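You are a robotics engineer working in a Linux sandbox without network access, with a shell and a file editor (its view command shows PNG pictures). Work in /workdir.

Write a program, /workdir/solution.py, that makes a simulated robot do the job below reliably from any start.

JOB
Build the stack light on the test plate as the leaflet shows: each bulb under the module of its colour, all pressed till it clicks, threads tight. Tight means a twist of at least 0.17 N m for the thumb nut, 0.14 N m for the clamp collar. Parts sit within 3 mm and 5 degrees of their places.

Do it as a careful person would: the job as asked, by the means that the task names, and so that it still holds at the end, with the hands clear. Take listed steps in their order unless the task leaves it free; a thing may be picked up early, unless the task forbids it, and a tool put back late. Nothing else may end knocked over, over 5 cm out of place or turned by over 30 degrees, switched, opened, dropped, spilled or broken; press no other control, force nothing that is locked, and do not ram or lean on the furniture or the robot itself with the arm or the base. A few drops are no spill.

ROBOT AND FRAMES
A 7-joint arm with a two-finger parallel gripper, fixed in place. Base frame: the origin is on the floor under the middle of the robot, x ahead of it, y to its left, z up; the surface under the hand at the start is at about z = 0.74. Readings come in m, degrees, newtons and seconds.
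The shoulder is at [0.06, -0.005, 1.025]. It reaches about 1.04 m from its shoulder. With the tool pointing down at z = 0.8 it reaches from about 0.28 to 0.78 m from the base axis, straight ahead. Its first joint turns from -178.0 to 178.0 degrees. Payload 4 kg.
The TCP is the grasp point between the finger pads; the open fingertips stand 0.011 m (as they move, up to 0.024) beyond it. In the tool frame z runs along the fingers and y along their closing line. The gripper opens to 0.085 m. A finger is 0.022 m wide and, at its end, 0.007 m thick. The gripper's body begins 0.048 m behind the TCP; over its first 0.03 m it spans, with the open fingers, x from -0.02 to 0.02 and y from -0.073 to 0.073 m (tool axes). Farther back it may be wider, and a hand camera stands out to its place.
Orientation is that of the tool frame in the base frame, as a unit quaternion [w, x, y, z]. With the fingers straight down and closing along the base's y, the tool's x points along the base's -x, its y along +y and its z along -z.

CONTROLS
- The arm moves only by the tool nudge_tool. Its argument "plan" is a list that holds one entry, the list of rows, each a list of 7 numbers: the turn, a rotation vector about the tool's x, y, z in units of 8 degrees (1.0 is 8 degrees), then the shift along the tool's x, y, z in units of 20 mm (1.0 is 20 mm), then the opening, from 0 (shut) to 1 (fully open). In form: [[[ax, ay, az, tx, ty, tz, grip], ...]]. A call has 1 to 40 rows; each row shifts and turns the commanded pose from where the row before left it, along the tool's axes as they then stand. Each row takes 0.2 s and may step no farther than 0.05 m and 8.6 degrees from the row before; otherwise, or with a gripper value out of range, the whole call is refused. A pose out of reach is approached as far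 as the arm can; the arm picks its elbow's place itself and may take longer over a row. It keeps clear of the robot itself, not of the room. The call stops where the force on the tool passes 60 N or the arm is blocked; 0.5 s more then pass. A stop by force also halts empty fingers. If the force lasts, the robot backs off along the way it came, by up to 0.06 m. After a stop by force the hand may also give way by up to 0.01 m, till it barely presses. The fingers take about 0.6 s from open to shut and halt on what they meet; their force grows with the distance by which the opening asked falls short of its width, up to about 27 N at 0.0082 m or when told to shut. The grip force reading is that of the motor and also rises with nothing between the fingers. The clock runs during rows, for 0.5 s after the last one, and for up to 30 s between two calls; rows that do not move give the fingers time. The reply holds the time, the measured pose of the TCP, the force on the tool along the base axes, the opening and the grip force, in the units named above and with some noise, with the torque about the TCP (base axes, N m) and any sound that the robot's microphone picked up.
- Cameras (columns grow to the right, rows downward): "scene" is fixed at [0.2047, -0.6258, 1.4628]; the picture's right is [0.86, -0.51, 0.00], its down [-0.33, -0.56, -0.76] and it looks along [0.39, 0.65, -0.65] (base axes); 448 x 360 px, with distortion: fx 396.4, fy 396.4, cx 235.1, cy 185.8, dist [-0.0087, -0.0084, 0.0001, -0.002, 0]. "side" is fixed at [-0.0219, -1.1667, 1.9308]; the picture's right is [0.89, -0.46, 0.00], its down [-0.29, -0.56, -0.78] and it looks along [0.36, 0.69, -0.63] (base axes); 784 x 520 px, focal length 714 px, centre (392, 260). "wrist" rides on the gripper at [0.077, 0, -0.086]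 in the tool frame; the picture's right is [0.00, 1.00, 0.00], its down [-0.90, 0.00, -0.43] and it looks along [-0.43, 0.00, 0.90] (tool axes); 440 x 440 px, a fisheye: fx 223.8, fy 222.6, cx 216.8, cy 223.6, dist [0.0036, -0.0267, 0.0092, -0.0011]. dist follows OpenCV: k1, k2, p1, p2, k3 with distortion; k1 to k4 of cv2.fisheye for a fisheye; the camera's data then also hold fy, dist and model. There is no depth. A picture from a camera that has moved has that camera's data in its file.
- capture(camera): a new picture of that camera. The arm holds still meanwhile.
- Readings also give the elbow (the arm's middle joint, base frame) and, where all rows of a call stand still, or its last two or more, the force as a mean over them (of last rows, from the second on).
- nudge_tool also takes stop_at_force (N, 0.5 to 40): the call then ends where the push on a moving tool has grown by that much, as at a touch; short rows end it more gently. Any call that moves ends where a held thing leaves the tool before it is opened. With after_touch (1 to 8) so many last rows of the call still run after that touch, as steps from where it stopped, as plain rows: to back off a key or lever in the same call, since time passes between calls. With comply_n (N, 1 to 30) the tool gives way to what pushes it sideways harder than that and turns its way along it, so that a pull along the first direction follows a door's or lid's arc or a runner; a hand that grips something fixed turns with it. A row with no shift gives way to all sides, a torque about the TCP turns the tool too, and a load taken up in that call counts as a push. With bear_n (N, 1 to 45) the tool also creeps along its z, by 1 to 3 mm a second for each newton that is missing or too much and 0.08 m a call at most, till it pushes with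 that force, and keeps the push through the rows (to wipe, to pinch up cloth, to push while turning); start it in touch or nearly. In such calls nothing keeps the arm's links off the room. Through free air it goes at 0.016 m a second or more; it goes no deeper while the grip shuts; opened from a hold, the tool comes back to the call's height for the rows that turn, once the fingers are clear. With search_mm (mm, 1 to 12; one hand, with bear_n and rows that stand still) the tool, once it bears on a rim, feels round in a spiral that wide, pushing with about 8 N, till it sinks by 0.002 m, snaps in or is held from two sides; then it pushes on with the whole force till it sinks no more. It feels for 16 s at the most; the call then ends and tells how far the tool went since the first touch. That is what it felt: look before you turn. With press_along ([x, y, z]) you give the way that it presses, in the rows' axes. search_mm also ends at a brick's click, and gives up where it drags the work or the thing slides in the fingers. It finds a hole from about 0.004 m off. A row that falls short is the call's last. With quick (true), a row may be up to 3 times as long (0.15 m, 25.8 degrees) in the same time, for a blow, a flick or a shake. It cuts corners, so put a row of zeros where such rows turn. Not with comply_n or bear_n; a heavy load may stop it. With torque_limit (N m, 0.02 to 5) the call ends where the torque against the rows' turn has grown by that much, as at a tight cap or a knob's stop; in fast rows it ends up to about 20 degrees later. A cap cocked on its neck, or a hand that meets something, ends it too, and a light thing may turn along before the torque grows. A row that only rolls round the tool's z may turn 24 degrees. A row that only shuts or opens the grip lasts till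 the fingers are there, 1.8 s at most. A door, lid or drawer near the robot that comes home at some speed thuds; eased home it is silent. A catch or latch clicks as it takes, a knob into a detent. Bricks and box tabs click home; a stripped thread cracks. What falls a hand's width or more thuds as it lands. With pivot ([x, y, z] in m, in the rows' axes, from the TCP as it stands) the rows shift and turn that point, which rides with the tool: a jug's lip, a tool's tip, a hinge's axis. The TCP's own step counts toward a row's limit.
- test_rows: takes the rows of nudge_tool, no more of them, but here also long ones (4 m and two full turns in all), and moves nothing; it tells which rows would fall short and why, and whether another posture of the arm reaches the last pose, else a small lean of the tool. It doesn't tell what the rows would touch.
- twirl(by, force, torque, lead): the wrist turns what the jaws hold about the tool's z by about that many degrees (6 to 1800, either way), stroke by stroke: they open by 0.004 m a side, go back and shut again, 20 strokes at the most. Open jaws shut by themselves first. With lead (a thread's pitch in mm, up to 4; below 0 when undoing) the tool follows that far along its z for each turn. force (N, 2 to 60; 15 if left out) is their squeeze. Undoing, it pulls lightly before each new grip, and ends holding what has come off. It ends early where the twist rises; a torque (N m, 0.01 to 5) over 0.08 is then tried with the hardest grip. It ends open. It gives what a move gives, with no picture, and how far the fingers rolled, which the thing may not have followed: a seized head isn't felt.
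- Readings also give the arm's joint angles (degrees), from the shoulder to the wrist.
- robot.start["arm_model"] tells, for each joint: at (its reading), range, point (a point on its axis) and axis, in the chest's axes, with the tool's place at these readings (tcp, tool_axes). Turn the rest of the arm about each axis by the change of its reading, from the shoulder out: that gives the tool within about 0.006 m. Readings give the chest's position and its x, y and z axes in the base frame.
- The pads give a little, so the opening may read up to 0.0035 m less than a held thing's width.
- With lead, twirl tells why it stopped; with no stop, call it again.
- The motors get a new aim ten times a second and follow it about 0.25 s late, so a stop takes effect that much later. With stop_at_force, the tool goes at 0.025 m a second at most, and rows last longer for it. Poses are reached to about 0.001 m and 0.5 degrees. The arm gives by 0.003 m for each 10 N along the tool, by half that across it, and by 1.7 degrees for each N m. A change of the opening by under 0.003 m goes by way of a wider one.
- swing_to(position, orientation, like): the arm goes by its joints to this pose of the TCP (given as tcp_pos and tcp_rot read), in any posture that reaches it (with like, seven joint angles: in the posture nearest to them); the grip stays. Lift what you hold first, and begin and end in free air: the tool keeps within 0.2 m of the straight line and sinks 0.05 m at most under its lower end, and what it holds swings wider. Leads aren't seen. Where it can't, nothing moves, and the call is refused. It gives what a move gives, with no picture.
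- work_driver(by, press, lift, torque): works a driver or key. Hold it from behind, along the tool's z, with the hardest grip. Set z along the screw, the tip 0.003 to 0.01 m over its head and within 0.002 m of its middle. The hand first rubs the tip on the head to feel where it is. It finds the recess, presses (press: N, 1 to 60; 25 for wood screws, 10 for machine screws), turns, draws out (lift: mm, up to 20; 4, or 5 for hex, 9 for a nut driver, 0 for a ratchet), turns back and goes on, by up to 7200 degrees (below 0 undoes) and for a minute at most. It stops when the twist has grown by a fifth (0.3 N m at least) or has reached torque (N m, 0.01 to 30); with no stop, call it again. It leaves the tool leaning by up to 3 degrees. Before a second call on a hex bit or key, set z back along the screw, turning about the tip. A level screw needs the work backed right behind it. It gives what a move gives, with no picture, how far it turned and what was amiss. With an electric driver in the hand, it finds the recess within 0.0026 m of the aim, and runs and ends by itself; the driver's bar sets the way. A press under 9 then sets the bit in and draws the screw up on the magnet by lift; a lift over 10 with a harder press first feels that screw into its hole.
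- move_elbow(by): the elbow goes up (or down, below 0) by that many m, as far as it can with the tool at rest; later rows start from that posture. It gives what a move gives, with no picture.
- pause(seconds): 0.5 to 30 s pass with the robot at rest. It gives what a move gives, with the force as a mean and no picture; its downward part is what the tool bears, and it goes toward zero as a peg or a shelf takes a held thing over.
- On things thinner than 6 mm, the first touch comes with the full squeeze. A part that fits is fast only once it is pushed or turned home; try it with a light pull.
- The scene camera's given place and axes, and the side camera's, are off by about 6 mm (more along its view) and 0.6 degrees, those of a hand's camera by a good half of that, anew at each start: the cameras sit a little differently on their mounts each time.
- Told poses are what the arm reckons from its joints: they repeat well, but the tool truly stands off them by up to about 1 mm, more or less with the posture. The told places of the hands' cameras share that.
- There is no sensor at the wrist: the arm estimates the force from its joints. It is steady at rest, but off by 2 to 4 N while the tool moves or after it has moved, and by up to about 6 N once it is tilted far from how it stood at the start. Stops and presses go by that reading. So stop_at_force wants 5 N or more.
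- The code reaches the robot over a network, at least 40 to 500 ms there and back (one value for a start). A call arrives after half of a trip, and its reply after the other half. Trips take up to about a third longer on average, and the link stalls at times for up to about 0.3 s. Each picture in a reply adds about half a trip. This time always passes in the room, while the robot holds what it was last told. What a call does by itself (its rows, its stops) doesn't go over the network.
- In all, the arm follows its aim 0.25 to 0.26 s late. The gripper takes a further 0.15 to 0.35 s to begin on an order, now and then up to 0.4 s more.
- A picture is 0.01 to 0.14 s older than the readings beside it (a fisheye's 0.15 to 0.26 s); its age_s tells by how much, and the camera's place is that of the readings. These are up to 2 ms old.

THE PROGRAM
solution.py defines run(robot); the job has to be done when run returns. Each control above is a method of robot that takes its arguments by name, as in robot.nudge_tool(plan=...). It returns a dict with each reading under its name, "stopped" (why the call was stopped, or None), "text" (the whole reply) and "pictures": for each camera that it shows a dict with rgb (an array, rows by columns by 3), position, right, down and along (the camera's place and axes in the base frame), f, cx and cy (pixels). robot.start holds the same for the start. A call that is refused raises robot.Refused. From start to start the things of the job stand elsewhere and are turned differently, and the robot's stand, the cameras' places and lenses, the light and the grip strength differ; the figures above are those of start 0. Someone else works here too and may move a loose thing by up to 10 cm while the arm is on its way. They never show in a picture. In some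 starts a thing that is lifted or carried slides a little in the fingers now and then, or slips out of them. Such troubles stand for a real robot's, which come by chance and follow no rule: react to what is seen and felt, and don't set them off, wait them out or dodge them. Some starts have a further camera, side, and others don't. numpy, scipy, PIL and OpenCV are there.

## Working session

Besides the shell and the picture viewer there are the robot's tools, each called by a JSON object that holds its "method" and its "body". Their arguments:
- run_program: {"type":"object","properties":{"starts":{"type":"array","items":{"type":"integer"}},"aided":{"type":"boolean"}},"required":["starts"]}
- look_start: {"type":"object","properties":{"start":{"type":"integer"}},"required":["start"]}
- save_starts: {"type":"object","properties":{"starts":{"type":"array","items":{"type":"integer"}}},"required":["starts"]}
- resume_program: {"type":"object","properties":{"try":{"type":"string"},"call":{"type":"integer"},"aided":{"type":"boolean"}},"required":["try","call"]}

Start 0 reads:
time_s: 0.0
tcp_pos: [0.5072, 0.1937, 0.9886]
tcp_rot: [-0.001, 0.0, 1.0, 0.0]
force: [0.0, 0.0, 0.0]
moment: [0.0, 0.0, 0.0]
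grip_width: 0.0851
gripper_force: 0.1
joint angles: [-0.2, 32.2, -39.2, 81.0, 20.4, 74.0, 139.7]
elbow: [0.2809, -0.007, 1.3832]
chest position: [-0.0001, -0.0001, 1.0248]
chest axes: [[1.0, 0.0004, 0.0], [-0.0004, 1.0, 0.0], [0.0, 0.0, 1.0]]
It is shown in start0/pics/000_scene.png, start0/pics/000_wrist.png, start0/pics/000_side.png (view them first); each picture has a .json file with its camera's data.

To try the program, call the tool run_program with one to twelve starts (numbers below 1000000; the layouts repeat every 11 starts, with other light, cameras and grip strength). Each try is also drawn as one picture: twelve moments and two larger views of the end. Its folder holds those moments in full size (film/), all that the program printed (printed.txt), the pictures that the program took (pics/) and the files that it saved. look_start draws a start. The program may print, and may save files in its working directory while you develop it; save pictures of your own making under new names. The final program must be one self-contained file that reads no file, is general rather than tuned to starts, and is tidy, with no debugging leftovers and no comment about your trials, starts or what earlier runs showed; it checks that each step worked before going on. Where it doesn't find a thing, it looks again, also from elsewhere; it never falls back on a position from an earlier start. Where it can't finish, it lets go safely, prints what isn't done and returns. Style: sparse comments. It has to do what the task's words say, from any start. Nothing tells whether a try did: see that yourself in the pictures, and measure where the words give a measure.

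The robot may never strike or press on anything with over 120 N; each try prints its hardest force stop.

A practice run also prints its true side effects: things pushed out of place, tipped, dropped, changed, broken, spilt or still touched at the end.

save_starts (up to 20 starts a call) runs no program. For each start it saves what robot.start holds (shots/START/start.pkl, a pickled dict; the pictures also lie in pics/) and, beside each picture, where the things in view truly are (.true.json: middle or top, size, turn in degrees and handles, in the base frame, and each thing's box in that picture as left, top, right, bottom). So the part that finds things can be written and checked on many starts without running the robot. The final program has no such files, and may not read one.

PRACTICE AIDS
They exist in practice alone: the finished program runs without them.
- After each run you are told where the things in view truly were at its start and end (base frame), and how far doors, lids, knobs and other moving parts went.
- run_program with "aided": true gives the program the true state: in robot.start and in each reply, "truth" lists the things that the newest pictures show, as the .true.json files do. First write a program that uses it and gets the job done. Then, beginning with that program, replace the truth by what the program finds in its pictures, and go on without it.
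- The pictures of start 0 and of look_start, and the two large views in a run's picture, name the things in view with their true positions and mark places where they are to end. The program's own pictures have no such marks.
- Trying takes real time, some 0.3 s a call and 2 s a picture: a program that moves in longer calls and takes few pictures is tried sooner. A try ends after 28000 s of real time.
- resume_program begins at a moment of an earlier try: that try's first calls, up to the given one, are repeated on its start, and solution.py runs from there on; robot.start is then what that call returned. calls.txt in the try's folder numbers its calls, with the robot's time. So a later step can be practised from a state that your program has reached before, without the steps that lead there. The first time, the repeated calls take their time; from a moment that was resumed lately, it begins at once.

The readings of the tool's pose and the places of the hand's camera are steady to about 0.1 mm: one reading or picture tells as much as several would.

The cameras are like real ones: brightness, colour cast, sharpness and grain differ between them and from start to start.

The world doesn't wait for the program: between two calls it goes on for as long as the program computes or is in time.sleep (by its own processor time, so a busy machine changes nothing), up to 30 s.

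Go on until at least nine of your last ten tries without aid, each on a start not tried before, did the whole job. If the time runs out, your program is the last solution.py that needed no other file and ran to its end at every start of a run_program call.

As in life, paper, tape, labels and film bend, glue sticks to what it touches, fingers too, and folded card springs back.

```bash
cd /workdir; ls -laR . | head -50; for f in start0/pics/*.json; do echo $f; cat $f; echo; done; nproc; free -g; python3 -V; pip list 2>/dev/null
```

```text
.:
total 16
drwxr-xr-x  4 agent agent 4096 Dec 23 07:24 .
drwxr-xr-x 22 root  root  4096 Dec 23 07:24 ..
drwxr-xr-x  2 agent agent 4096 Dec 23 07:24 pics
drwxr-xr-x  3 agent agent 4096 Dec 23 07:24 start0

./pics:
total 8
drwxr-xr-x 2 agent agent 4096 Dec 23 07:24 .
drwxr-xr-x 4 agent agent 4096 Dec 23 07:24 ..

./start0:
total 12
drwxr-xr-x 3 agent agent 4096 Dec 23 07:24 .
drwxr-xr-x 4 agent agent 4096 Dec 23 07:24 ..
drwxr-xr-x 2 agent agent 4096 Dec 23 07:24 pics

./start0/pics:
total 1212
drwxr-xr-x 2 agent agent   4096 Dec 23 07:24 .
drwxr-xr-x 3 agent agent   4096 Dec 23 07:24 ..
-rw-r--r-- 1 agent agent    278 Jan  1  1970 000_scene.json
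-rw-r--r-- 1 agent agent 276163 Jan  1  1970 000_scene.png
-rw-r--r-- 1 agent agent    199 Jan  1  1970 000_side.json
-rw-r--r-- 1 agent agent 690470 Jan  1  1970 000_side.png
-rw-r--r-- 1 agent agent    272 Jan  1  1970 000_wrist.json
-rw-r--r-- 1 agent agent 246787 Jan  1  1970 000_wrist.png
start0/pics/000_scene.json
{"position": [0.2047, -0.6258, 1.4628], "right": [0.8604, -0.5096, 0.0], "down": [-0.3307, -0.5583, -0.7609], "along": [0.3878, 0.6546, -0.6489], "f": 396.4, "cx": 235.1, "cy": 185.8, "fy": 396.4, "dist": [-0.0087, -0.0084, 0.0001, -0.002, 0], "model": "radial", "age_s": 0.085}
start0/pics/000_side.json
{"position": [-0.0219, -1.1667, 1.9308], "right": [0.8869, -0.462, 0.0], "down": [-0.2892, -0.5553, -0.7798], "along": [0.3602, 0.6916, -0.6261], "f": 714.3, "cx": 392.0, "cy": 260.0, "age_s": 0.078}
start0/pics/000_wrist.json
{"position": [0.4304, 0.194, 1.0754], "right": [-0.0008, 1.0, 0.0024], "down": [0.9028, -0.0002, 0.4301], "along": [0.4301, 0.0025, -0.9028], "f": 223.8, "cx": 216.8, "cy": 223.6, "fy": 222.6, "dist": [0.0036, -0.0267, 0.0092, -0.0011], "model": "fisheye", "age_s": 0.194}
2
               total        used        free      shared  buff/cache   available
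Mem:               3           0           3           0           0           3
Swap:              0           0           0
Python 3.13.15
```

View /workdir/start0/pics/000_scene.png

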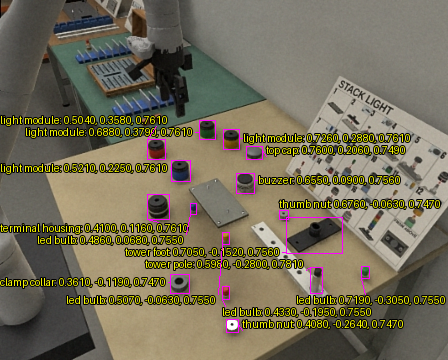

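View /workdir/start0/pics/000_wrist.png

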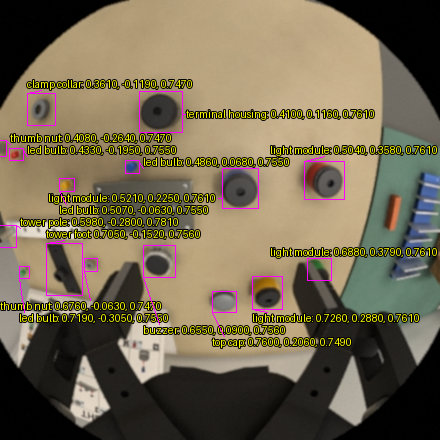

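View /workdir/start0/pics/000_side.png

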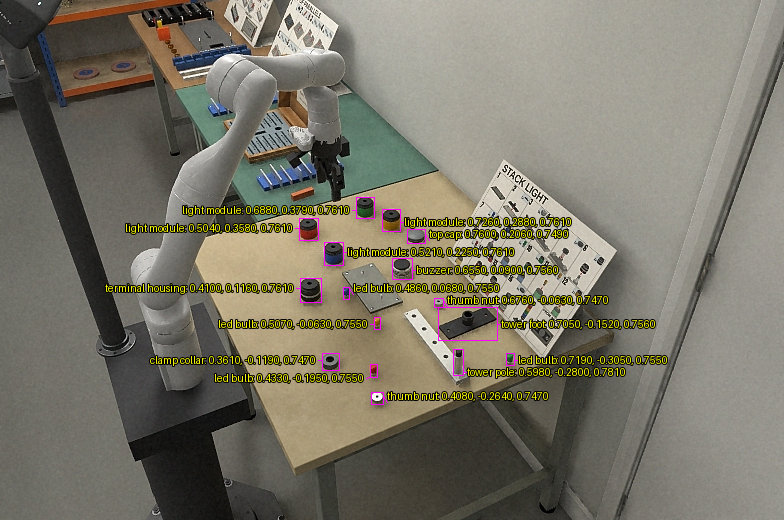

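{"method": "save_starts", "body": {"starts": [0,1,2,3,4,5,6,7,8,9,10]}}

```text
shots/0: start.pkl, pics/000_scene.true.json, pics/000_wrist.true.json, pics/000_side.true.json
shots/1: start.pkl, pics/000_scene.true.json, pics/000_wrist.true.json, pics/000_side.true.json
shots/2: start.pkl, pics/000_scene.true.json, pics/000_wrist.true.json, pics/000_side.true.json
shots/3: start.pkl, pics/000_scene.true.json, pics/000_wrist.true.json, pics/000_side.true.json
shots/4: start.pkl, pics/000_scene.true.json, pics/000_wrist.true.json, pics/000_side.true.json
shots/5: start.pkl, pics/000_scene.true.json, pics/000_wrist.true.json, pics/000_side.true.json
shots/6: start.pkl, pics/000_scene.true.json, pics/000_wrist.true.json, pics/000_side.true.json
shots/7: start.pkl, pics/000_scene.true.json, pics/000_wrist.true.json, pics/000_side.true.json
shots/8: start.pkl, pics/000_scene.true.json, pics/000_wrist.true.json, pics/000_side.true.json
shots/9: start.pkl, pics/000_scene.true.json, pics/000_wrist.true.json, pics/000_side.true.json
shots/10: start.pkl, pics/000_scene.true.json, pics/000_wrist.true.json, pics/000_side.true.json
```

```bash
cd /workdir; ls -R shots | head -40; cat shots/0/pics/*scene.true.json; python3 -c "
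import cv2, numpy, scipy, PIL; print(cv2.__version__, numpy.__version__, scipy.__version__, PIL.__version__)"; python3 -c "import matplotlib; print(matplotlib.__version__)"
```

```text
shots:
0
1
10
2
3
4
5
6
7
8
9

shots/0:
pics
start.pkl

shots/0/pics:
000_scene.json
000_scene.png
000_scene.true.json
000_side.json
000_side.png
000_side.true.json
000_wrist.json
000_wrist.png
000_wrist.true.json

shots/1:
pics
start.pkl

shots/1/pics:
000_scene.json
000_scene.png
000_scene.true.json
000_side.json
000_side.png
000_side.true.json
000_wrist.json
{"time_s": 0.0, "things": [{"name": "tower foot", "centre": [0.705, -0.152, 0.756], "size": [0.136, 0.048, 0.032], "yaw": -178.0, "tilt": 0, "foot_top_z": [0.74, 0.772], "box": [286, 217, 342, 253]}, {"name": "thumb nut", "centre": [0.408, -0.264, 0.747], "size": [0.024, 0.024, 0.014], "yaw": 65.0, "tilt": 0, "foot_top_z": [0.74, 0.754], "box": [226, 319, 238, 332]}, {"name": "thumb nut", "centre": [0.676, -0.063, 0.747], "size": [0.024, 0.024, 0.014], "yaw": 4.0, "tilt": 0, "foot_top_z": [0.74, 0.754], "box": [279, 210, 288, 219]}, {"name": "tower pole", "centre": [0.598, -0.28, 0.781], "size": [0.018, 0.018, 0.074], "yaw": -90.0, "tilt": 0, "foot_top_z": [0.744, 0.818], "box": [310, 267, 322, 293]}, {"name": "clamp collar", "centre": [0.361, -0.119, 0.747], "size": [0.038, 0.038, 0.015], "yaw": -130.0, "tilt": 0, "foot_top_z": [0.74, 0.755], "box": [170, 274, 189, 293]}, {"name": "terminal housing", "centre": [0.41, 0.116, 0.761], "size": [0.05, 0.05, 0.042], "yaw": -143.0, "tilt": 0, "foot_top_z": [0.74, 0.782], "box": [147, 194, 169, 219]}, {"name": "led bulb", "centre": [0.486, 0.068, 0.755], "size": [0.015, 0.015, 0.03], "yaw": 5.0, "tilt": 0, "foot_top_z": [0.74, 0.77], "box": [190, 203, 196, 214]}, {"name": "light module",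 "centre": [0.521, 0.225, 0.761], "size": [0.05, 0.05, 0.042], "yaw": -83.0, "tilt": 0, "foot_top_z": [0.74, 0.782], "box": [171, 160, 190, 181]}, {"name": "led bulb", "centre": [0.719, -0.305, 0.755], "size": [0.015, 0.015, 0.03], "yaw": 50.0, "tilt": 0, "foot_top_z": [0.74, 0.77], "box": [361, 266, 369, 278]}, {"name": "light module", "centre": [0.688, 0.379, 0.761], "size": [0.05, 0.05, 0.042], "yaw": 61.0, "tilt": 0, "foot_top_z": [0.74, 0.782], "box": [199, 120, 215, 139]}, {"name": "led bulb", "centre": [0.507, -0.063, 0.755], "size": [0.015, 0.015, 0.03], "yaw": -126.0, "tilt": 0, "foot_top_z": [0.74, 0.77], "box": [222, 232, 229, 244]}, {"name": "light module", "centre": [0.726, 0.288, 0.761], "size": [0.05, 0.05, 0.042], "yaw": 160.0, "tilt": 0, "foot_top_z": [0.74, 0.782], "box": [223, 129, 239, 149]}, {"name": "led bulb", "centre": [0.433, -0.195, 0.755], "size": [0.015, 0.015, 0.03], "yaw": 63.0, "tilt": 0, "foot_top_z": [0.74, 0.77], "box": [222, 286, 229, 299]}, {"name": "light module", "centre": [0.504, 0.358, 0.761], "size": [0.05, 0.05, 0.042], "yaw": -150.0, "tilt": 0, "foot_top_z": [0.74, 0.782], "box": [147, 139, 165, 159]}, {"name": "buzzer", "centre": [0.655, 0.09, 0.756], "size": [0.05, 0.05, 0.032], "yaw": 78.0, "tilt": 0, "foot_top_z": [0.74, 0.772], "box": [236, 173, 254, 193]}, {"name": "top cap", "centre": [0.76, 0.206, 0.749], "size": [0.05, 0.05, 0.018], "yaw": 167.0, "tilt": 0, "foot_top_z": [0.74, 0.758], "box": [246, 146, 262, 159]}]}4.12.0 2.3.5 1.16.1 12.3.0Traceback (most recent call last):
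  File "<string>", line 1, in <module>
    import matplotlib; print(matplotlib.__version__)
    ^^^^^^^^^^^^^^^^^
ModuleNotFoundError: No module named 'matplotlib'
```

```bash
cd /workdir; python3 -c "
import pickle, json
d=pickle.load(open('shots/0/start.pkl','rb'))
for k,v in d.items():
    if k=='pictures':
        for c,p in v.items(): print(c,{kk:(vv if kk!='rgb' else vv.shape) for kk,vv in p.items()})
    else: print(k, v)
for s in range(11):
    d=pickle.load(open(f'shots/{s}/start.pkl','rb'))
    print(s,d['tcp_pos'],d['tcp_rot'],list(d['pictures']), d['chest position'] if 'chest position' in d else '')
    for c,p in d['pictures'].items(): print('   ',c,p['rgb'].shape,p['position'],p['along'],p['f'])
"

```

```text
stopped None
text time_s: 0.0
tcp_pos: [0.5072, 0.1937, 0.9886]
tcp_rot: [-0.001, 0.0, 1.0, 0.0]
force: [0.0, 0.0, 0.0]
moment: [0.0, 0.0, 0.0]
grip_width: 0.0851
gripper_force: 0.1
joint angles: [-0.2, 32.2, -39.2, 81.0, 20.4, 74.0, 139.7]
elbow: [0.2809, -0.007, 1.3832]
chest position: [-0.0001, -0.0001, 1.0248]
chest axes: [[1.0, 0.0004, 0.0], [-0.0004, 1.0, 0.0], [0.0, 0.0, 1.0]]
time_s 0.0
tcp_pos [0.5072, 0.1937, 0.9886]
tcp_rot [-0.001, 0.0, 1.0, 0.0]
force [0.0, 0.0, 0.0]
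moment [0.0, 0.0, 0.0]
grip_width 0.0851
gripper_force 0.1
joint angles [-0.2, 32.2, -39.2, 81.0, 20.4, 74.0, 139.7]
elbow [0.2809, -0.007, 1.3832]
chest position [-0.0001, -0.0001, 1.0248]
chest axes [[1.0, 0.0004, 0.0], [-0.0004, 1.0, 0.0], [0.0, 0.0, 1.0]]
scene {'position': array([ 0.2047, -0.6258,  1.4628]), 'right': array([ 0.8604, -0.5096,  0.    ]), 'down': array([-0.3307, -0.5583, -0.7609]), 'along': array([ 0.3878,  0.6546, -0.6489]), 'f': 396.4, 'cx': 235.1, 'cy': 185.8, 'fy': 396.4, 'dist': array([-0.0087, -0.0084,  0.0001, -0.002 ,  0.    ]), 'model': 'radial', 'age_s': 0.085, 'rgb': (360, 448, 3)}
wrist {'position': array([0.4304, 0.194 , 1.0754]), 'right': array([-8.0e-04,  1.0e+00,  2.4e-03]), 'down': array([ 9.028e-01, -2.000e-04,  4.301e-01]), 'along': array([ 0.4301,  0.0025, -0.9028]), 'f': 223.8, 'cx': 216.8, 'cy': 223.6, 'fy': 222.6, 'dist': array([ 0.0036, -0.0267,  0.0092, -0.0011]), 'model': 'fisheye', 'age_s': 0.194, 'rgb': (440, 440, 3)}
side {'position': array([-0.0219, -1.1667,  1.9308]), 'right': array([ 0.8869, -0.462 ,  0.    ]), 'down': array([-0.2892, -0.5553, -0.7798]), 'along': array([ 0.3602,  0.6916, -0.6261]), 'f': 714.3, 'cx': 392.0, 'cy': 260.0, 'age_s': 0.078, 'rgb': (520, 784, 3)}
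arm_model {'at': [-0.16, 32.23, -39.18, 81.03, 20.45, 73.96, 139.7], 'range': [[-175.0, 175.0], [-126.0, 126.0], [-175.0, 175.0], [2.0, 145.0], [-175.0, 175.0], [-117.0, 117.0], [-175.0, 175.0]], 'point': [[0.06, 0.0, -0.1284], [0.06, -0.0054, 0.0], [0.1722, -0.0121, 0.178], [0.281, -0.0074, 0.3581], [0.4303, 0.1271, 0.3026], [0.5078, 0.1932, 0.2733], [0.5075, 0.1934, 0.1058]], 'axis': [[0.0, 0.0, 1.0], [0.0028, 1.0, 0.0], [-0.5334, 0.0015, -0.8459], [-0.5322, 0.7767, 0.3369], [-0.7327, -0.6219, 0.2765], [-0.6469, 0.7626, 0.0013], [0.001, -0.0008, 1.0]], 'slides': [False, False, False, False, False, False, False], 'tcp': [0.5074, 0.1935, -0.0362], 'tool_axes': [[-1.0, -0.0001, 0.001], [-0.0001, 1.0, 0.0008], [-0.001, 0.0008, -1.0]]}
0 [0.5072, 0.1937, 0.9886] [-0.001, 0.0, 1.0, 0.0] ['scene', 'wrist', 'side'] [-0.0001, -0.0001, 1.0248]
    scene (360, 448, 3) [ 0.2047 -0.6258  1.4628] [ 0.3878  0.6546 -0.6489] 396.4
    wrist (440, 440, 3) [0.4304 0.194  1.0754] [ 0.4301  0.0025 -0.9028] 223.8
    side (520, 784, 3) [-0.0219 -1.1667  1.9308] [ 0.3602  0.6916 -0.6261] 714.3
1 [0.3599, -0.2865, 1.0887] [0.001, 0.0, 1.0, 0.0] ['scene', 'wrist', 'side'] [-0.0, -0.0, 1.0247]
    scene (360, 448, 3) [0.099  0.6343 1.932 ] [ 0.3209 -0.4271 -0.8453] 492.4
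    wrist (440, 440, 3) [ 0.2828 -0.2865  1.1752] [ 4.308e-01  8.000e-04 -9.024e-01] 223.8
    side (520, 784, 3) [-0.287   1.1076  1.8809] [ 0.4818 -0.6192 -0.62  ] 714.3
2 [0.4251, 0.1762, 1.0107] [0.001, -0.001, 1.0, 0.0] ['scene', 'wrist', 'side'] [-0.0001, 0.0002, 1.0249]
    scene (360, 448, 3) [ 0.212  -0.3407  1.5755] [ 0.5203  0.3731 -0.7681] 447.7
    wrist (440, 440, 3) [0.3479 0.1759 1.0973] [ 0.4323 -0.     -0.9017] 223.8
    side (520, 784, 3) [-0.1574 -0.6866  2.129 ] [ 0.5198  0.4237 -0.7418] 714.3
3 [0.2839, -0.443, 1.0034] [0.0, 0.0, 1.0, 0.0] ['scene', 'wrist', 'side'] [-0.0001, -0.0001, 1.0248]
    scene (360, 448, 3) [ 0.4122 -0.6216  1.6374] [ 0.2223  0.5312 -0.8175] 391.5
    wrist (440, 440, 3) [ 0.207  -0.4428  1.09  ] [ 4.311e-01  2.000e-04 -9.023e-01] 223.8
    side (520, 784, 3) [0.1826 0.5955 1.9128] [ 0.3115 -0.5122 -0.8004] 714.3
4 [0.4364, 0.2398, 0.9909] [0.0, 0.001, 1.0, 0.0] ['scene', 'wrist', 'side'] [0.0001, -0.0, 1.0247]
    scene (360, 448, 3) [ 0.0181 -0.8978  1.7882] [ 0.3239  0.6354 -0.701 ] 493.6
    wrist (440, 440, 3) [0.3598 0.2398 1.0776] [ 0.4304  0.0012 -0.9026] 223.8
    side (520, 784, 3) [ 0.8056 -1.0932  1.6171] [-0.2179  0.7828 -0.5829] 714.3
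5 [0.5012, -0.149, 1.0577] [0.002, -0.001, 1.0, 0.0] ['scene', 'wrist', 'side'] [-0.0001, -0.0003, 1.0248]
    scene (360, 448, 3) [-0.1181  0.7271  1.4516] [ 0.5535 -0.5795 -0.5982] 446.0
    wrist (440, 440, 3) [ 0.4244 -0.1488  1.1441] [ 0.4331 -0.0014 -0.9014] 223.8
    side (520, 784, 3) [0.1498 0.8659 1.9752] [ 0.208  -0.54   -0.8156] 714.3
6 [0.4584, -0.0419, 1.0838] [0.0, 0.002, 1.0, 0.002] ['scene', 'wrist', 'side'] [0.0, -0.0003, 1.0249]
    scene (360, 448, 3) [0.104  0.7767 1.3819] [ 0.47   -0.6642 -0.5814] 427.5
    wrist (440, 440, 3) [ 0.3817 -0.0424  1.1703] [ 0.4299  0.0013 -0.9028] 223.8
    side (520, 784, 3) [ 0.3949 -0.5884  1.3819] [ 0.1815  0.7882 -0.5881] 653.3
7 [0.5242, 0.1435, 0.9848] [0.001, -0.001, 1.0, 0.0] ['scene', 'wrist', 'side'] [-0.0002, -0.0, 1.0248]
    scene (360, 448, 3) [-0.0895  0.5569  1.4698] [ 0.617  -0.4697 -0.6314] 449.5
    wrist (440, 440, 3) [0.4475 0.1434 1.0713] [ 0.4319  0.0019 -0.902 ] 223.8
    side (520, 784, 3) [ 0.3068 -0.5181  1.5427] [ 0.2436  0.6481 -0.7215] 636.9
8 [0.3587, -0.2878, 1.0704] [0.001, 0.0, 1.0, 0.001] ['scene', 'wrist', 'side'] [0.0001, -0.0001, 1.0247]
    scene (360, 448, 3) [0.2332 0.5751 1.8429] [ 0.2614 -0.5681 -0.7803] 493.6
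    wrist (440, 440, 3) [ 0.2816 -0.2878  1.1569] [ 0.4318  0.0015 -0.902 ] 223.8
    side (520, 784, 3) [ 0.3545 -0.7037  1.5246] [ 0.339   0.5518 -0.762 ] 553.0
9 [0.4133, 0.2012, 1.0066] [0.0, 0.0, 1.0, 0.0] ['scene', 'wrist', 'side'] [0.0, -0.0001, 1.0249]
    scene (360, 448, 3) [ 0.2865 -0.5455  1.3526] [ 0.3656  0.7405 -0.5639] 431.0
    wrist (440, 440, 3) [0.3372 0.2014 1.093 ] [ 0.4286  0.0021 -0.9034] 223.8
    side (520, 784, 3) [0.2442 0.8818 1.3739] [ 0.3201 -0.738  -0.5941] 554.8
10 [0.4817, 0.1638, 0.9854] [-0.001, -0.001, 1.0, 0.001] ['scene', 'wrist', 'side'] [-0.0, 0.0002, 1.0248]
    scene (360, 448, 3) [ 0.5026 -0.5979  1.3379] [ 0.1673  0.8026 -0.5725] 394.8
    wrist (440, 440, 3) [0.4054 0.1639 1.072 ] [ 4.262e-01  8.000e-04 -9.046e-01] 223.8
    side (520, 784, 3) [0.1488 0.7784 1.3379] [ 0.4797 -0.6714 -0.5649] 621.4
```

```bash
cd /workdir; mkdir -p v; python3 -c "
import cv2, numpy as np, pickle
d=pickle.load(open('shots/0/start.pkl','rb'))
im=d['pictures']['side']['rgb'][:,:,::-1]
c=im[150:420,280:640]
cv2.imwrite('v/a.png',cv2.resize(c,None,fx=4,fy=4,interpolation=cv2.INTER_CUBIC))
"

```

```text
(no output)
```

View /workdir/v/a.png

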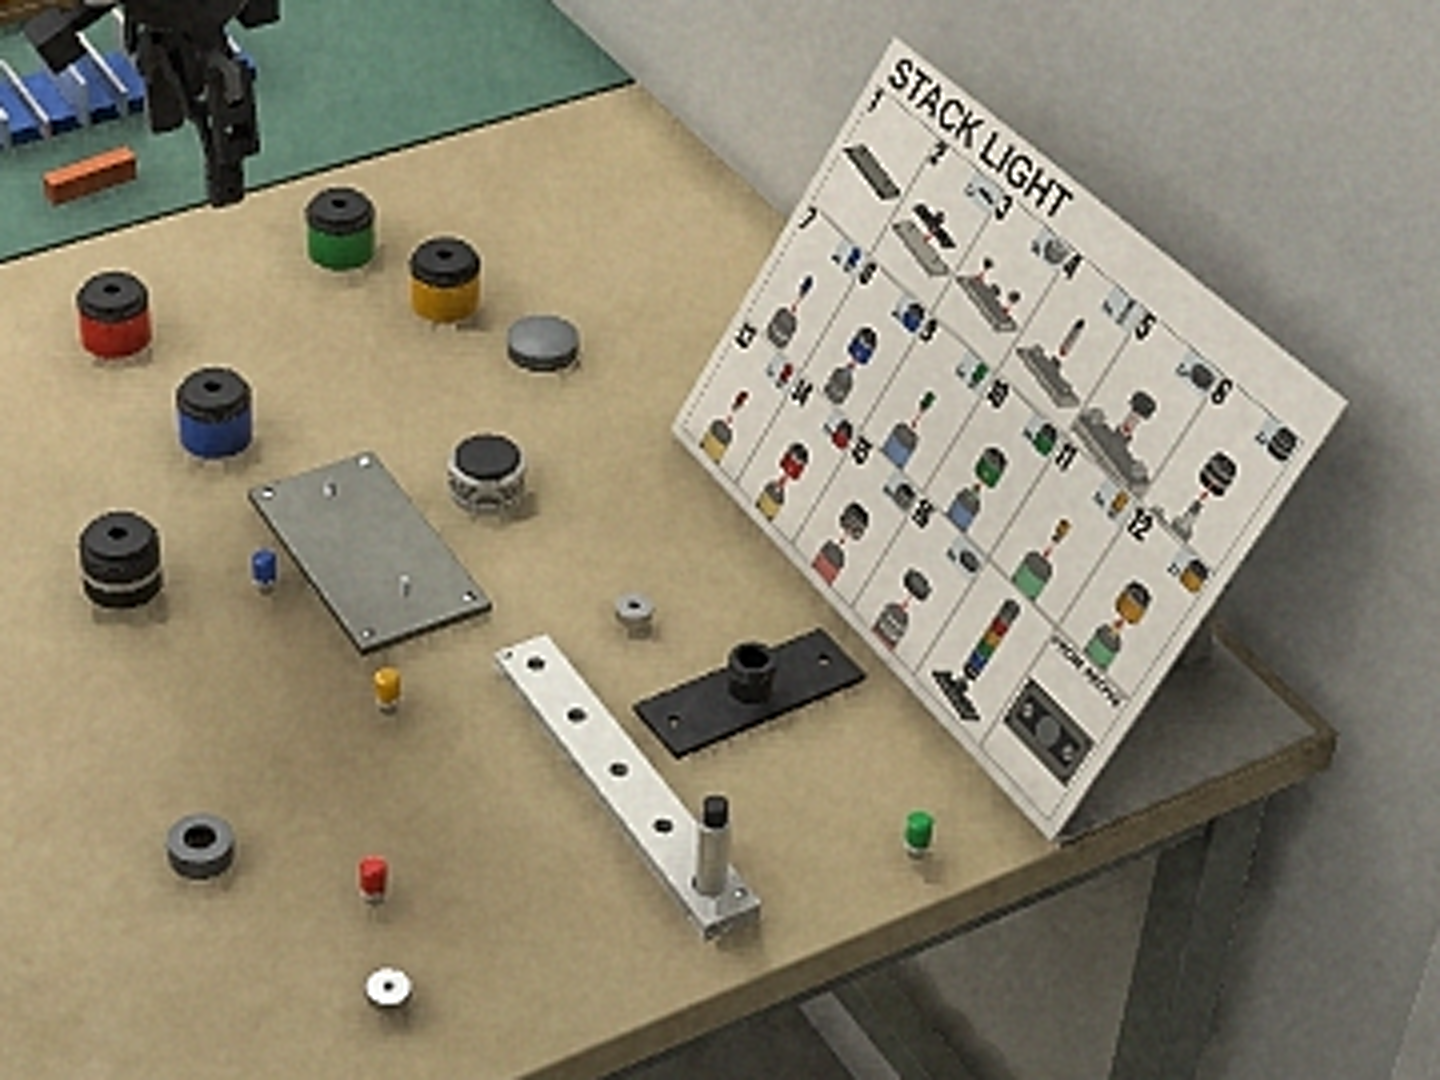

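```bash
cd /workdir; python3 -c "
import cv2, numpy as np, pickle
ims=[]
for s in range(1,11):
    d=pickle.load(open(f'shots/{s}/start.pkl','rb'))
    ims.append(d['pictures']['side']['rgb'][:,:,::-1])
cv2.imwrite('v/a.png',np.vstack([np.hstack(ims[0:2]),np.hstack(ims[2:4])]))
cv2.imwrite('v/b.png',np.vstack([np.hstack(ims[4:6]),np.hstack(ims[6:8]),np.hstack(ims[8:10])]))
import json
for s in range(11):
    T={}
    for c in ['scene','side','wrist']:
        for t in json.load(open(f'shots/{s}/pics/000_{c}.true.json'))['things']:
            T[(t['name'],tuple(t['centre']))]=t
    print(s,len(T))
    for k,t in T.items(): print('   ',t['name'],t['centre'],t['size'],t['yaw'],t['tilt'],t['foot_top_z'], [x for x in t if x not in ('name','centre','size','yaw','tilt','foot_top_z','box')] or '')
" | head -120

```

```text
0 16
    tower foot [0.705, -0.152, 0.756] [0.136, 0.048, 0.032] -178.0 0 [0.74, 0.772] 
    thumb nut [0.408, -0.264, 0.747] [0.024, 0.024, 0.014] 65.0 0 [0.74, 0.754] 
    thumb nut [0.676, -0.063, 0.747] [0.024, 0.024, 0.014] 4.0 0 [0.74, 0.754] 
    tower pole [0.598, -0.28, 0.781] [0.018, 0.018, 0.074] -90.0 0 [0.744, 0.818] 
    clamp collar [0.361, -0.119, 0.747] [0.038, 0.038, 0.015] -130.0 0 [0.74, 0.755] 
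    terminal housing [0.41, 0.116, 0.761] [0.05, 0.05, 0.042] -143.0 0 [0.74, 0.782] 
    led bulb [0.486, 0.068, 0.755] [0.015, 0.015, 0.03] 5.0 0 [0.74, 0.77] 
    light module [0.521, 0.225, 0.761] [0.05, 0.05, 0.042] -83.0 0 [0.74, 0.782] 
    led bulb [0.719, -0.305, 0.755] [0.015, 0.015, 0.03] 50.0 0 [0.74, 0.77] 
    light module [0.688, 0.379, 0.761] [0.05, 0.05, 0.042] 61.0 0 [0.74, 0.782] 
    led bulb [0.507, -0.063, 0.755] [0.015, 0.015, 0.03] -126.0 0 [0.74, 0.77] 
    light module [0.726, 0.288, 0.761] [0.05, 0.05, 0.042] 160.0 0 [0.74, 0.782] 
    led bulb [0.433, -0.195, 0.755] [0.015, 0.015, 0.03] 63.0 0 [0.74, 0.77] 
    light module [0.504, 0.358, 0.761] [0.05, 0.05, 0.042] -150.0 0 [0.74, 0.782] 
    buzzer [0.655, 0.09, 0.756] [0.05, 0.05, 0.032] 78.0 0 [0.74, 0.772] 
    top cap [0.76, 0.206, 0.749] [0.05, 0.05, 0.018] 167.0 0 [0.74, 0.758] 
1 16
    tower foot [0.684, -0.121, 0.756] [0.136, 0.048, 0.032] 98.0 0 [0.74, 0.772] 
    thumb nut [0.55, -0.019, 0.747] [0.024, 0.024, 0.014] 63.0 0 [0.74, 0.754] 
    thumb nut [0.44, 0.07, 0.747] [0.024, 0.024, 0.014] -96.0 0 [0.74, 0.754] 
    tower pole [0.598, -0.23, 0.781] [0.018, 0.018, 0.074] -90.0 0 [0.744, 0.818] 
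    clamp collar [0.525, -0.206, 0.747] [0.038, 0.038, 0.015] -8.0 0 [0.74, 0.755] 
    terminal housing [0.525, 0.38, 0.761] [0.05, 0.05, 0.042] 84.0 0 [0.74, 0.782] 
    led bulb [0.668, -0.011, 0.747] [0.015, 0.015, 0.03] 90.0 90 [0.739, 0.756] 
    light module [0.423, 0.407, 0.761] [0.05, 0.05, 0.042] -61.0 0 [0.74, 0.782] 
    led bulb [0.371, -0.138, 0.755] [0.015, 0.015, 0.03] -142.0 0 [0.74, 0.77] 
    light module [0.684, 0.235, 0.761] [0.05, 0.05, 0.042] -118.0 0 [0.74, 0.782] 
    led bulb [0.671, 0.009, 0.755] [0.015, 0.015, 0.03] -144.0 0 [0.74, 0.77] 
    light module [0.442, -0.023, 0.761] [0.05, 0.05, 0.042] 138.0 0 [0.74, 0.782] 
    led bulb [0.75, 0.07, 0.755] [0.015, 0.015, 0.03] 56.0 0 [0.74, 0.77] 
    light module [0.454, 0.221, 0.761] [0.05, 0.05, 0.042] 100.0 0 [0.74, 0.782] 
    buzzer [0.766, 0.321, 0.756] [0.05, 0.05, 0.032] 24.0 0 [0.74, 0.772] 
    top cap [0.666, 0.142, 0.749] [0.05, 0.05, 0.018] -178.0 0 [0.74, 0.758] 
2 16
    tower foot [0.772, 0.048, 0.756] [0.136, 0.048, 0.032] -99.0 0 [0.74, 0.772] 
    thumb nut [0.521, 0.001, 0.747] [0.024, 0.024, 0.014] -80.0 0 [0.74, 0.754] 
    thumb nut [0.767, -0.077, 0.747] [0.024, 0.024, 0.014] 138.0 0 [0.74, 0.754] 
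    tower pole [0.698, -0.28, 0.781] [0.018, 0.018, 0.074] -90.0 0 [0.744, 0.818] 
    clamp collar [0.74, -0.186, 0.747] [0.038, 0.038, 0.015] 91.0 0 [0.74, 0.755] 
    terminal housing [0.722, 0.283, 0.761] [0.05, 0.05, 0.042] 55.0 0 [0.74, 0.782] 
    led bulb [0.536, -0.118, 0.755] [0.015, 0.015, 0.03] -124.0 0 [0.74, 0.77] 
    light module [0.71, 0.191, 0.761] [0.05, 0.05, 0.042] -3.0 0 [0.74, 0.782] 
    led bulb [0.61, -0.167, 0.755] [0.015, 0.015, 0.03] 131.0 0 [0.74, 0.77] 
    light module [0.708, 0.398, 0.761] [0.05, 0.05, 0.042] 86.0 0 [0.74, 0.782] 
    led bulb [0.605, -0.038, 0.755] [0.015, 0.015, 0.03] 79.0 0 [0.74, 0.77] 
    light module [0.802, 0.257, 0.761] [0.05, 0.05, 0.042] -90.0 0 [0.74, 0.782] 
    led bulb [0.856, -0.141, 0.755] [0.015, 0.015, 0.03] -11.0 0 [0.74, 0.77] 
    light module [0.543, 0.312, 0.761] [0.05, 0.05, 0.042] 41.0 0 [0.74, 0.782] 
    buzzer [0.624, 0.261, 0.756] [0.05, 0.05, 0.032] -89.0 0 [0.74, 0.772] 
    top cap [0.496, 0.097, 0.749] [0.05, 0.05, 0.018] 5.0 0 [0.74, 0.758] 
3 16
    tower foot [0.718, -0.112, 0.756] [0.136, 0.048, 0.032] -99.0 0 [0.74, 0.772] 
    thumb nut [0.576, -0.208, 0.747] [0.024, 0.024, 0.014] -77.0 0 [0.74, 0.754] 
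    thumb nut [0.758, -0.294, 0.747] [0.024, 0.024, 0.014] -91.0 0 [0.74, 0.754] 
    tower pole [0.648, -0.43, 0.781] [0.018, 0.018, 0.074] -90.0 0 [0.744, 0.818] 
    clamp collar [0.548, -0.383, 0.747] [0.038, 0.038, 0.015] -13.0 0 [0.74, 0.755] 
    terminal housing [0.478, -0.05, 0.761] [0.05, 0.05, 0.042] -141.0 0 [0.74, 0.782] 
    led bulb [0.595, -0.395, 0.755] [0.015, 0.015, 0.03] 8.0 0 [0.74, 0.77] 
    light module [0.608, 0.251, 0.761] [0.05, 0.05, 0.042] 170.0 0 [0.74, 0.782] 
    led bulb [0.583, -0.258, 0.755] [0.015, 0.015, 0.03] 33.0 0 [0.74, 0.77] 
    light module [0.811, 0.137, 0.761] [0.05, 0.05, 0.042] -18.0 0 [0.74, 0.782] 
    led bulb [0.525, -0.133, 0.755] [0.015, 0.015, 0.03] -63.0 0 [0.74, 0.77] 
    light module [0.483, 0.212, 0.761] [0.05, 0.05, 0.042] -50.0 0 [0.74, 0.782] 
    led bulb [0.699, -0.223, 0.755] [0.015, 0.015, 0.03] -33.0 0 [0.74, 0.77] 
    light module [0.705, 0.064, 0.761] [0.05, 0.05, 0.042] 178.0 0 [0.74, 0.782] 
    buzzer [0.719, 0.152, 0.756] [0.05, 0.05, 0.032] -110.0 0 [0.74, 0.772] 
    top cap [0.551, 0.095, 0.749] [0.05, 0.05, 0.018] -93.0 0 [0.74, 0.758] 
4 16
    tower foot [0.377, 0.05, 0.756] [0.136, 0.048, 0.032] -96.0 0 [0.74, 0.772] 
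    thumb nut [0.601, 0.202, 0.747] [0.024, 0.024, 0.014] 60.0 0 [0.74, 0.754] 
    thumb nut [0.465, -0.079, 0.747] [0.024, 0.024, 0.014] -1.0 0 [0.74, 0.754] 
    tower pole [0.598, -0.33, 0.781] [0.018, 0.018, 0.074] -90.0 0 [0.744, 0.818] 
    clamp collar [0.454, -0.243, 0.747] [0.038, 0.038, 0.015] 112.0 0 [0.74, 0.755] 
    terminal housing [0.837, 0.315, 0.761] [0.05, 0.05, 0.042] -147.0 0 [0.74, 0.782] 
    led bulb [0.446, -0.337, 0.755] [0.015, 0.015, 0.03] -173.0 0 [0.74, 0.77] 
    light module [0.543, 0.295, 0.761] [0.05, 0.05, 0.042] 59.0 0 [0.74, 0.782] 
    led bulb [0.377, -0.13, 0.755] [0.015, 0.015, 0.03] 12.0 0 [0.74, 0.77] 
    light module [0.342, 0.235, 0.761] [0.05, 0.05, 0.042] 174.0 0 [0.74, 0.782] 
    led bulb [0.544, -0.262, 0.755] [0.015, 0.015, 0.03] -45.0 0 [0.74, 0.77] 
    light module [0.459, 0.17, 0.761] [0.05, 0.05, 0.042] -126.0 0 [0.74, 0.782] 
    led bulb [0.617, -0.377, 0.755] [0.015, 0.015, 0.03] 107.0 0 [0.74, 0.77] 
    light module [0.67, 0.212, 0.761] [0.05, 0.05, 0.042] 44.0 0 [0.74, 0.782] 
    buzzer [0.679, 0.042, 0.756] [0.05, 0.05, 0.032] 176.0 0 [0.74, 0.772] 
    top cap [0.748, 0.303, 0.749] [0.05, 0.05, 0.018] -86.0 0 [0.74, 0.758] 
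5 16
    tower foot [0.697, -0.054, 0.756] [0.136, 0.048, 0.032] 134.0 0 [0.74, 0.772] 
    thumb nut [0.428, 0.261, 0.747] [0.024, 0.024, 0.014] 71.0 0 [0.74, 0.754] 
    thumb nut [0.408, 0.086, 0.747] [0.024, 0.024, 0.014] -50.0 0 [0.74, 0.754] 
    tower pole [0.598, -0.18, 0.781] [0.018, 0.018, 0.074] -90.0 0 [0.744, 0.818] 
    clamp collar [0.522, -0.204, 0.747] [0.038, 0.038, 0.015] 171.0 0 [0.74, 0.755] 
    terminal housing [0.515, 0.362, 0.761] [0.05, 0.05, 0.042] 44.0 0 [0.74, 0.782] 
    led bulb [0.713, 0.134, 0.755] [0.015, 0.015, 0.03] 146.0 0 [0.74, 0.77] 
    light module [0.537, 0.52, 0.761] [0.05, 0.05, 0.042] -80.0 0 [0.74, 0.782] 
    led bulb [0.659, 0.367, 0.755] [0.015, 0.015, 0.03] 47.0 0 [0.74, 0.77] 
    light module [0.323, 0.27, 0.761] [0.05, 0.05, 0.042] -165.0 0 [0.74, 0.782] 
    led bulb [0.346, 0.001, 0.755] [0.015, 0.015, 0.03] -26.0 0 [0.74, 0.77] 
    light module [0.425, 0.403, 0.761] [0.05, 0.05, 0.042] -47.0 0 [0.74, 0.782] 
    led bulb [0.433, -0.109, 0.755] [0.015, 0.015, 0.03] 116.0 0 [0.74, 0.77] 
    light module [0.318, 0.424, 0.761] [0.05, 0.05, 0.042] 67.0 0 [0.74, 0.782] 
    buzzer [0.657, 0.216, 0.756] [0.05, 0.05, 0.032] 40.0 0 [0.74, 0.772] 
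    top cap [0.723, 0.348, 0.749] [0.05, 0.05, 0.018] -109.0 0 [0.74, 0.758] 
6 16
    tower foot [0.799, 0.261, 0.756] [0.136, 0.048, 0.032] 31.0 0 [0.74, 0.772] 
    thumb nut [0.731, 0.15, 0.747] [0.024, 0.024, 0.014] -25.0 0 [0.74, 0.754] 
    thumb nut [0.516, -0.105, 0.747] [0.024, 0.024, 0.014] -73.0 0 [0.74, 0.754] 
    tower pole [0.598, -0.18, 0.781] [0.018, 0.018, 0.074] -90.0 0 [0.744, 0.818] 
    clamp collar [0.561, 0.001, 0.747] [0.038, 0.038, 0.015] 35.0 0 [0.74, 0.755] 
    terminal housing [0.48, 0.039, 0.761] [0.05, 0.05, 0.042] 107.0 0 [0.74, 0.782] 
    led bulb [0.667, 0.044, 0.755] [0.015, 0.015, 0.03] -163.0 0 [0.74, 0.77] 
    light module [0.409, 0.404, 0.761] [0.05, 0.05, 0.042] -57.0 0 [0.74, 0.782] 
    led bulb [0.628, -0.107, 0.755] [0.015, 0.015, 0.03] -32.0 0 [0.74, 0.77] 
    light module [0.732, 0.369, 0.761] [0.05, 0.05, 0.042] 130.0 0 [0.74, 0.782] 
    led bulb [0.68, -0.023, 0.755] [0.015, 0.015, 0.03] 118.0 0 [0.74, 0.77] 
    light module [0.568, 0.316, 0.761] [0.05, 0.05, 0.042] 99.0 0 [0.74, 0.782] 
    led bulb [0.444, 0.274, 0.755] [0.015, 0.015, 0.03] -22.0 0 [0.74, 0.77] 
    light module [0.569, 0.465, 0.761] [0.05, 0.05, 0.042] 114.0 0 [0.74, 0.782] 
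    buzzer [0.413, 0.188, 0.756] [0.05, 0.05, 0.032] -113.0 0 [0.74, 0.772] 
    top cap [0.629, 0.186, 0.749] [0.05, 0.05, 0.018] 32.0 0 [0.74, 0.758] 
7 16
```

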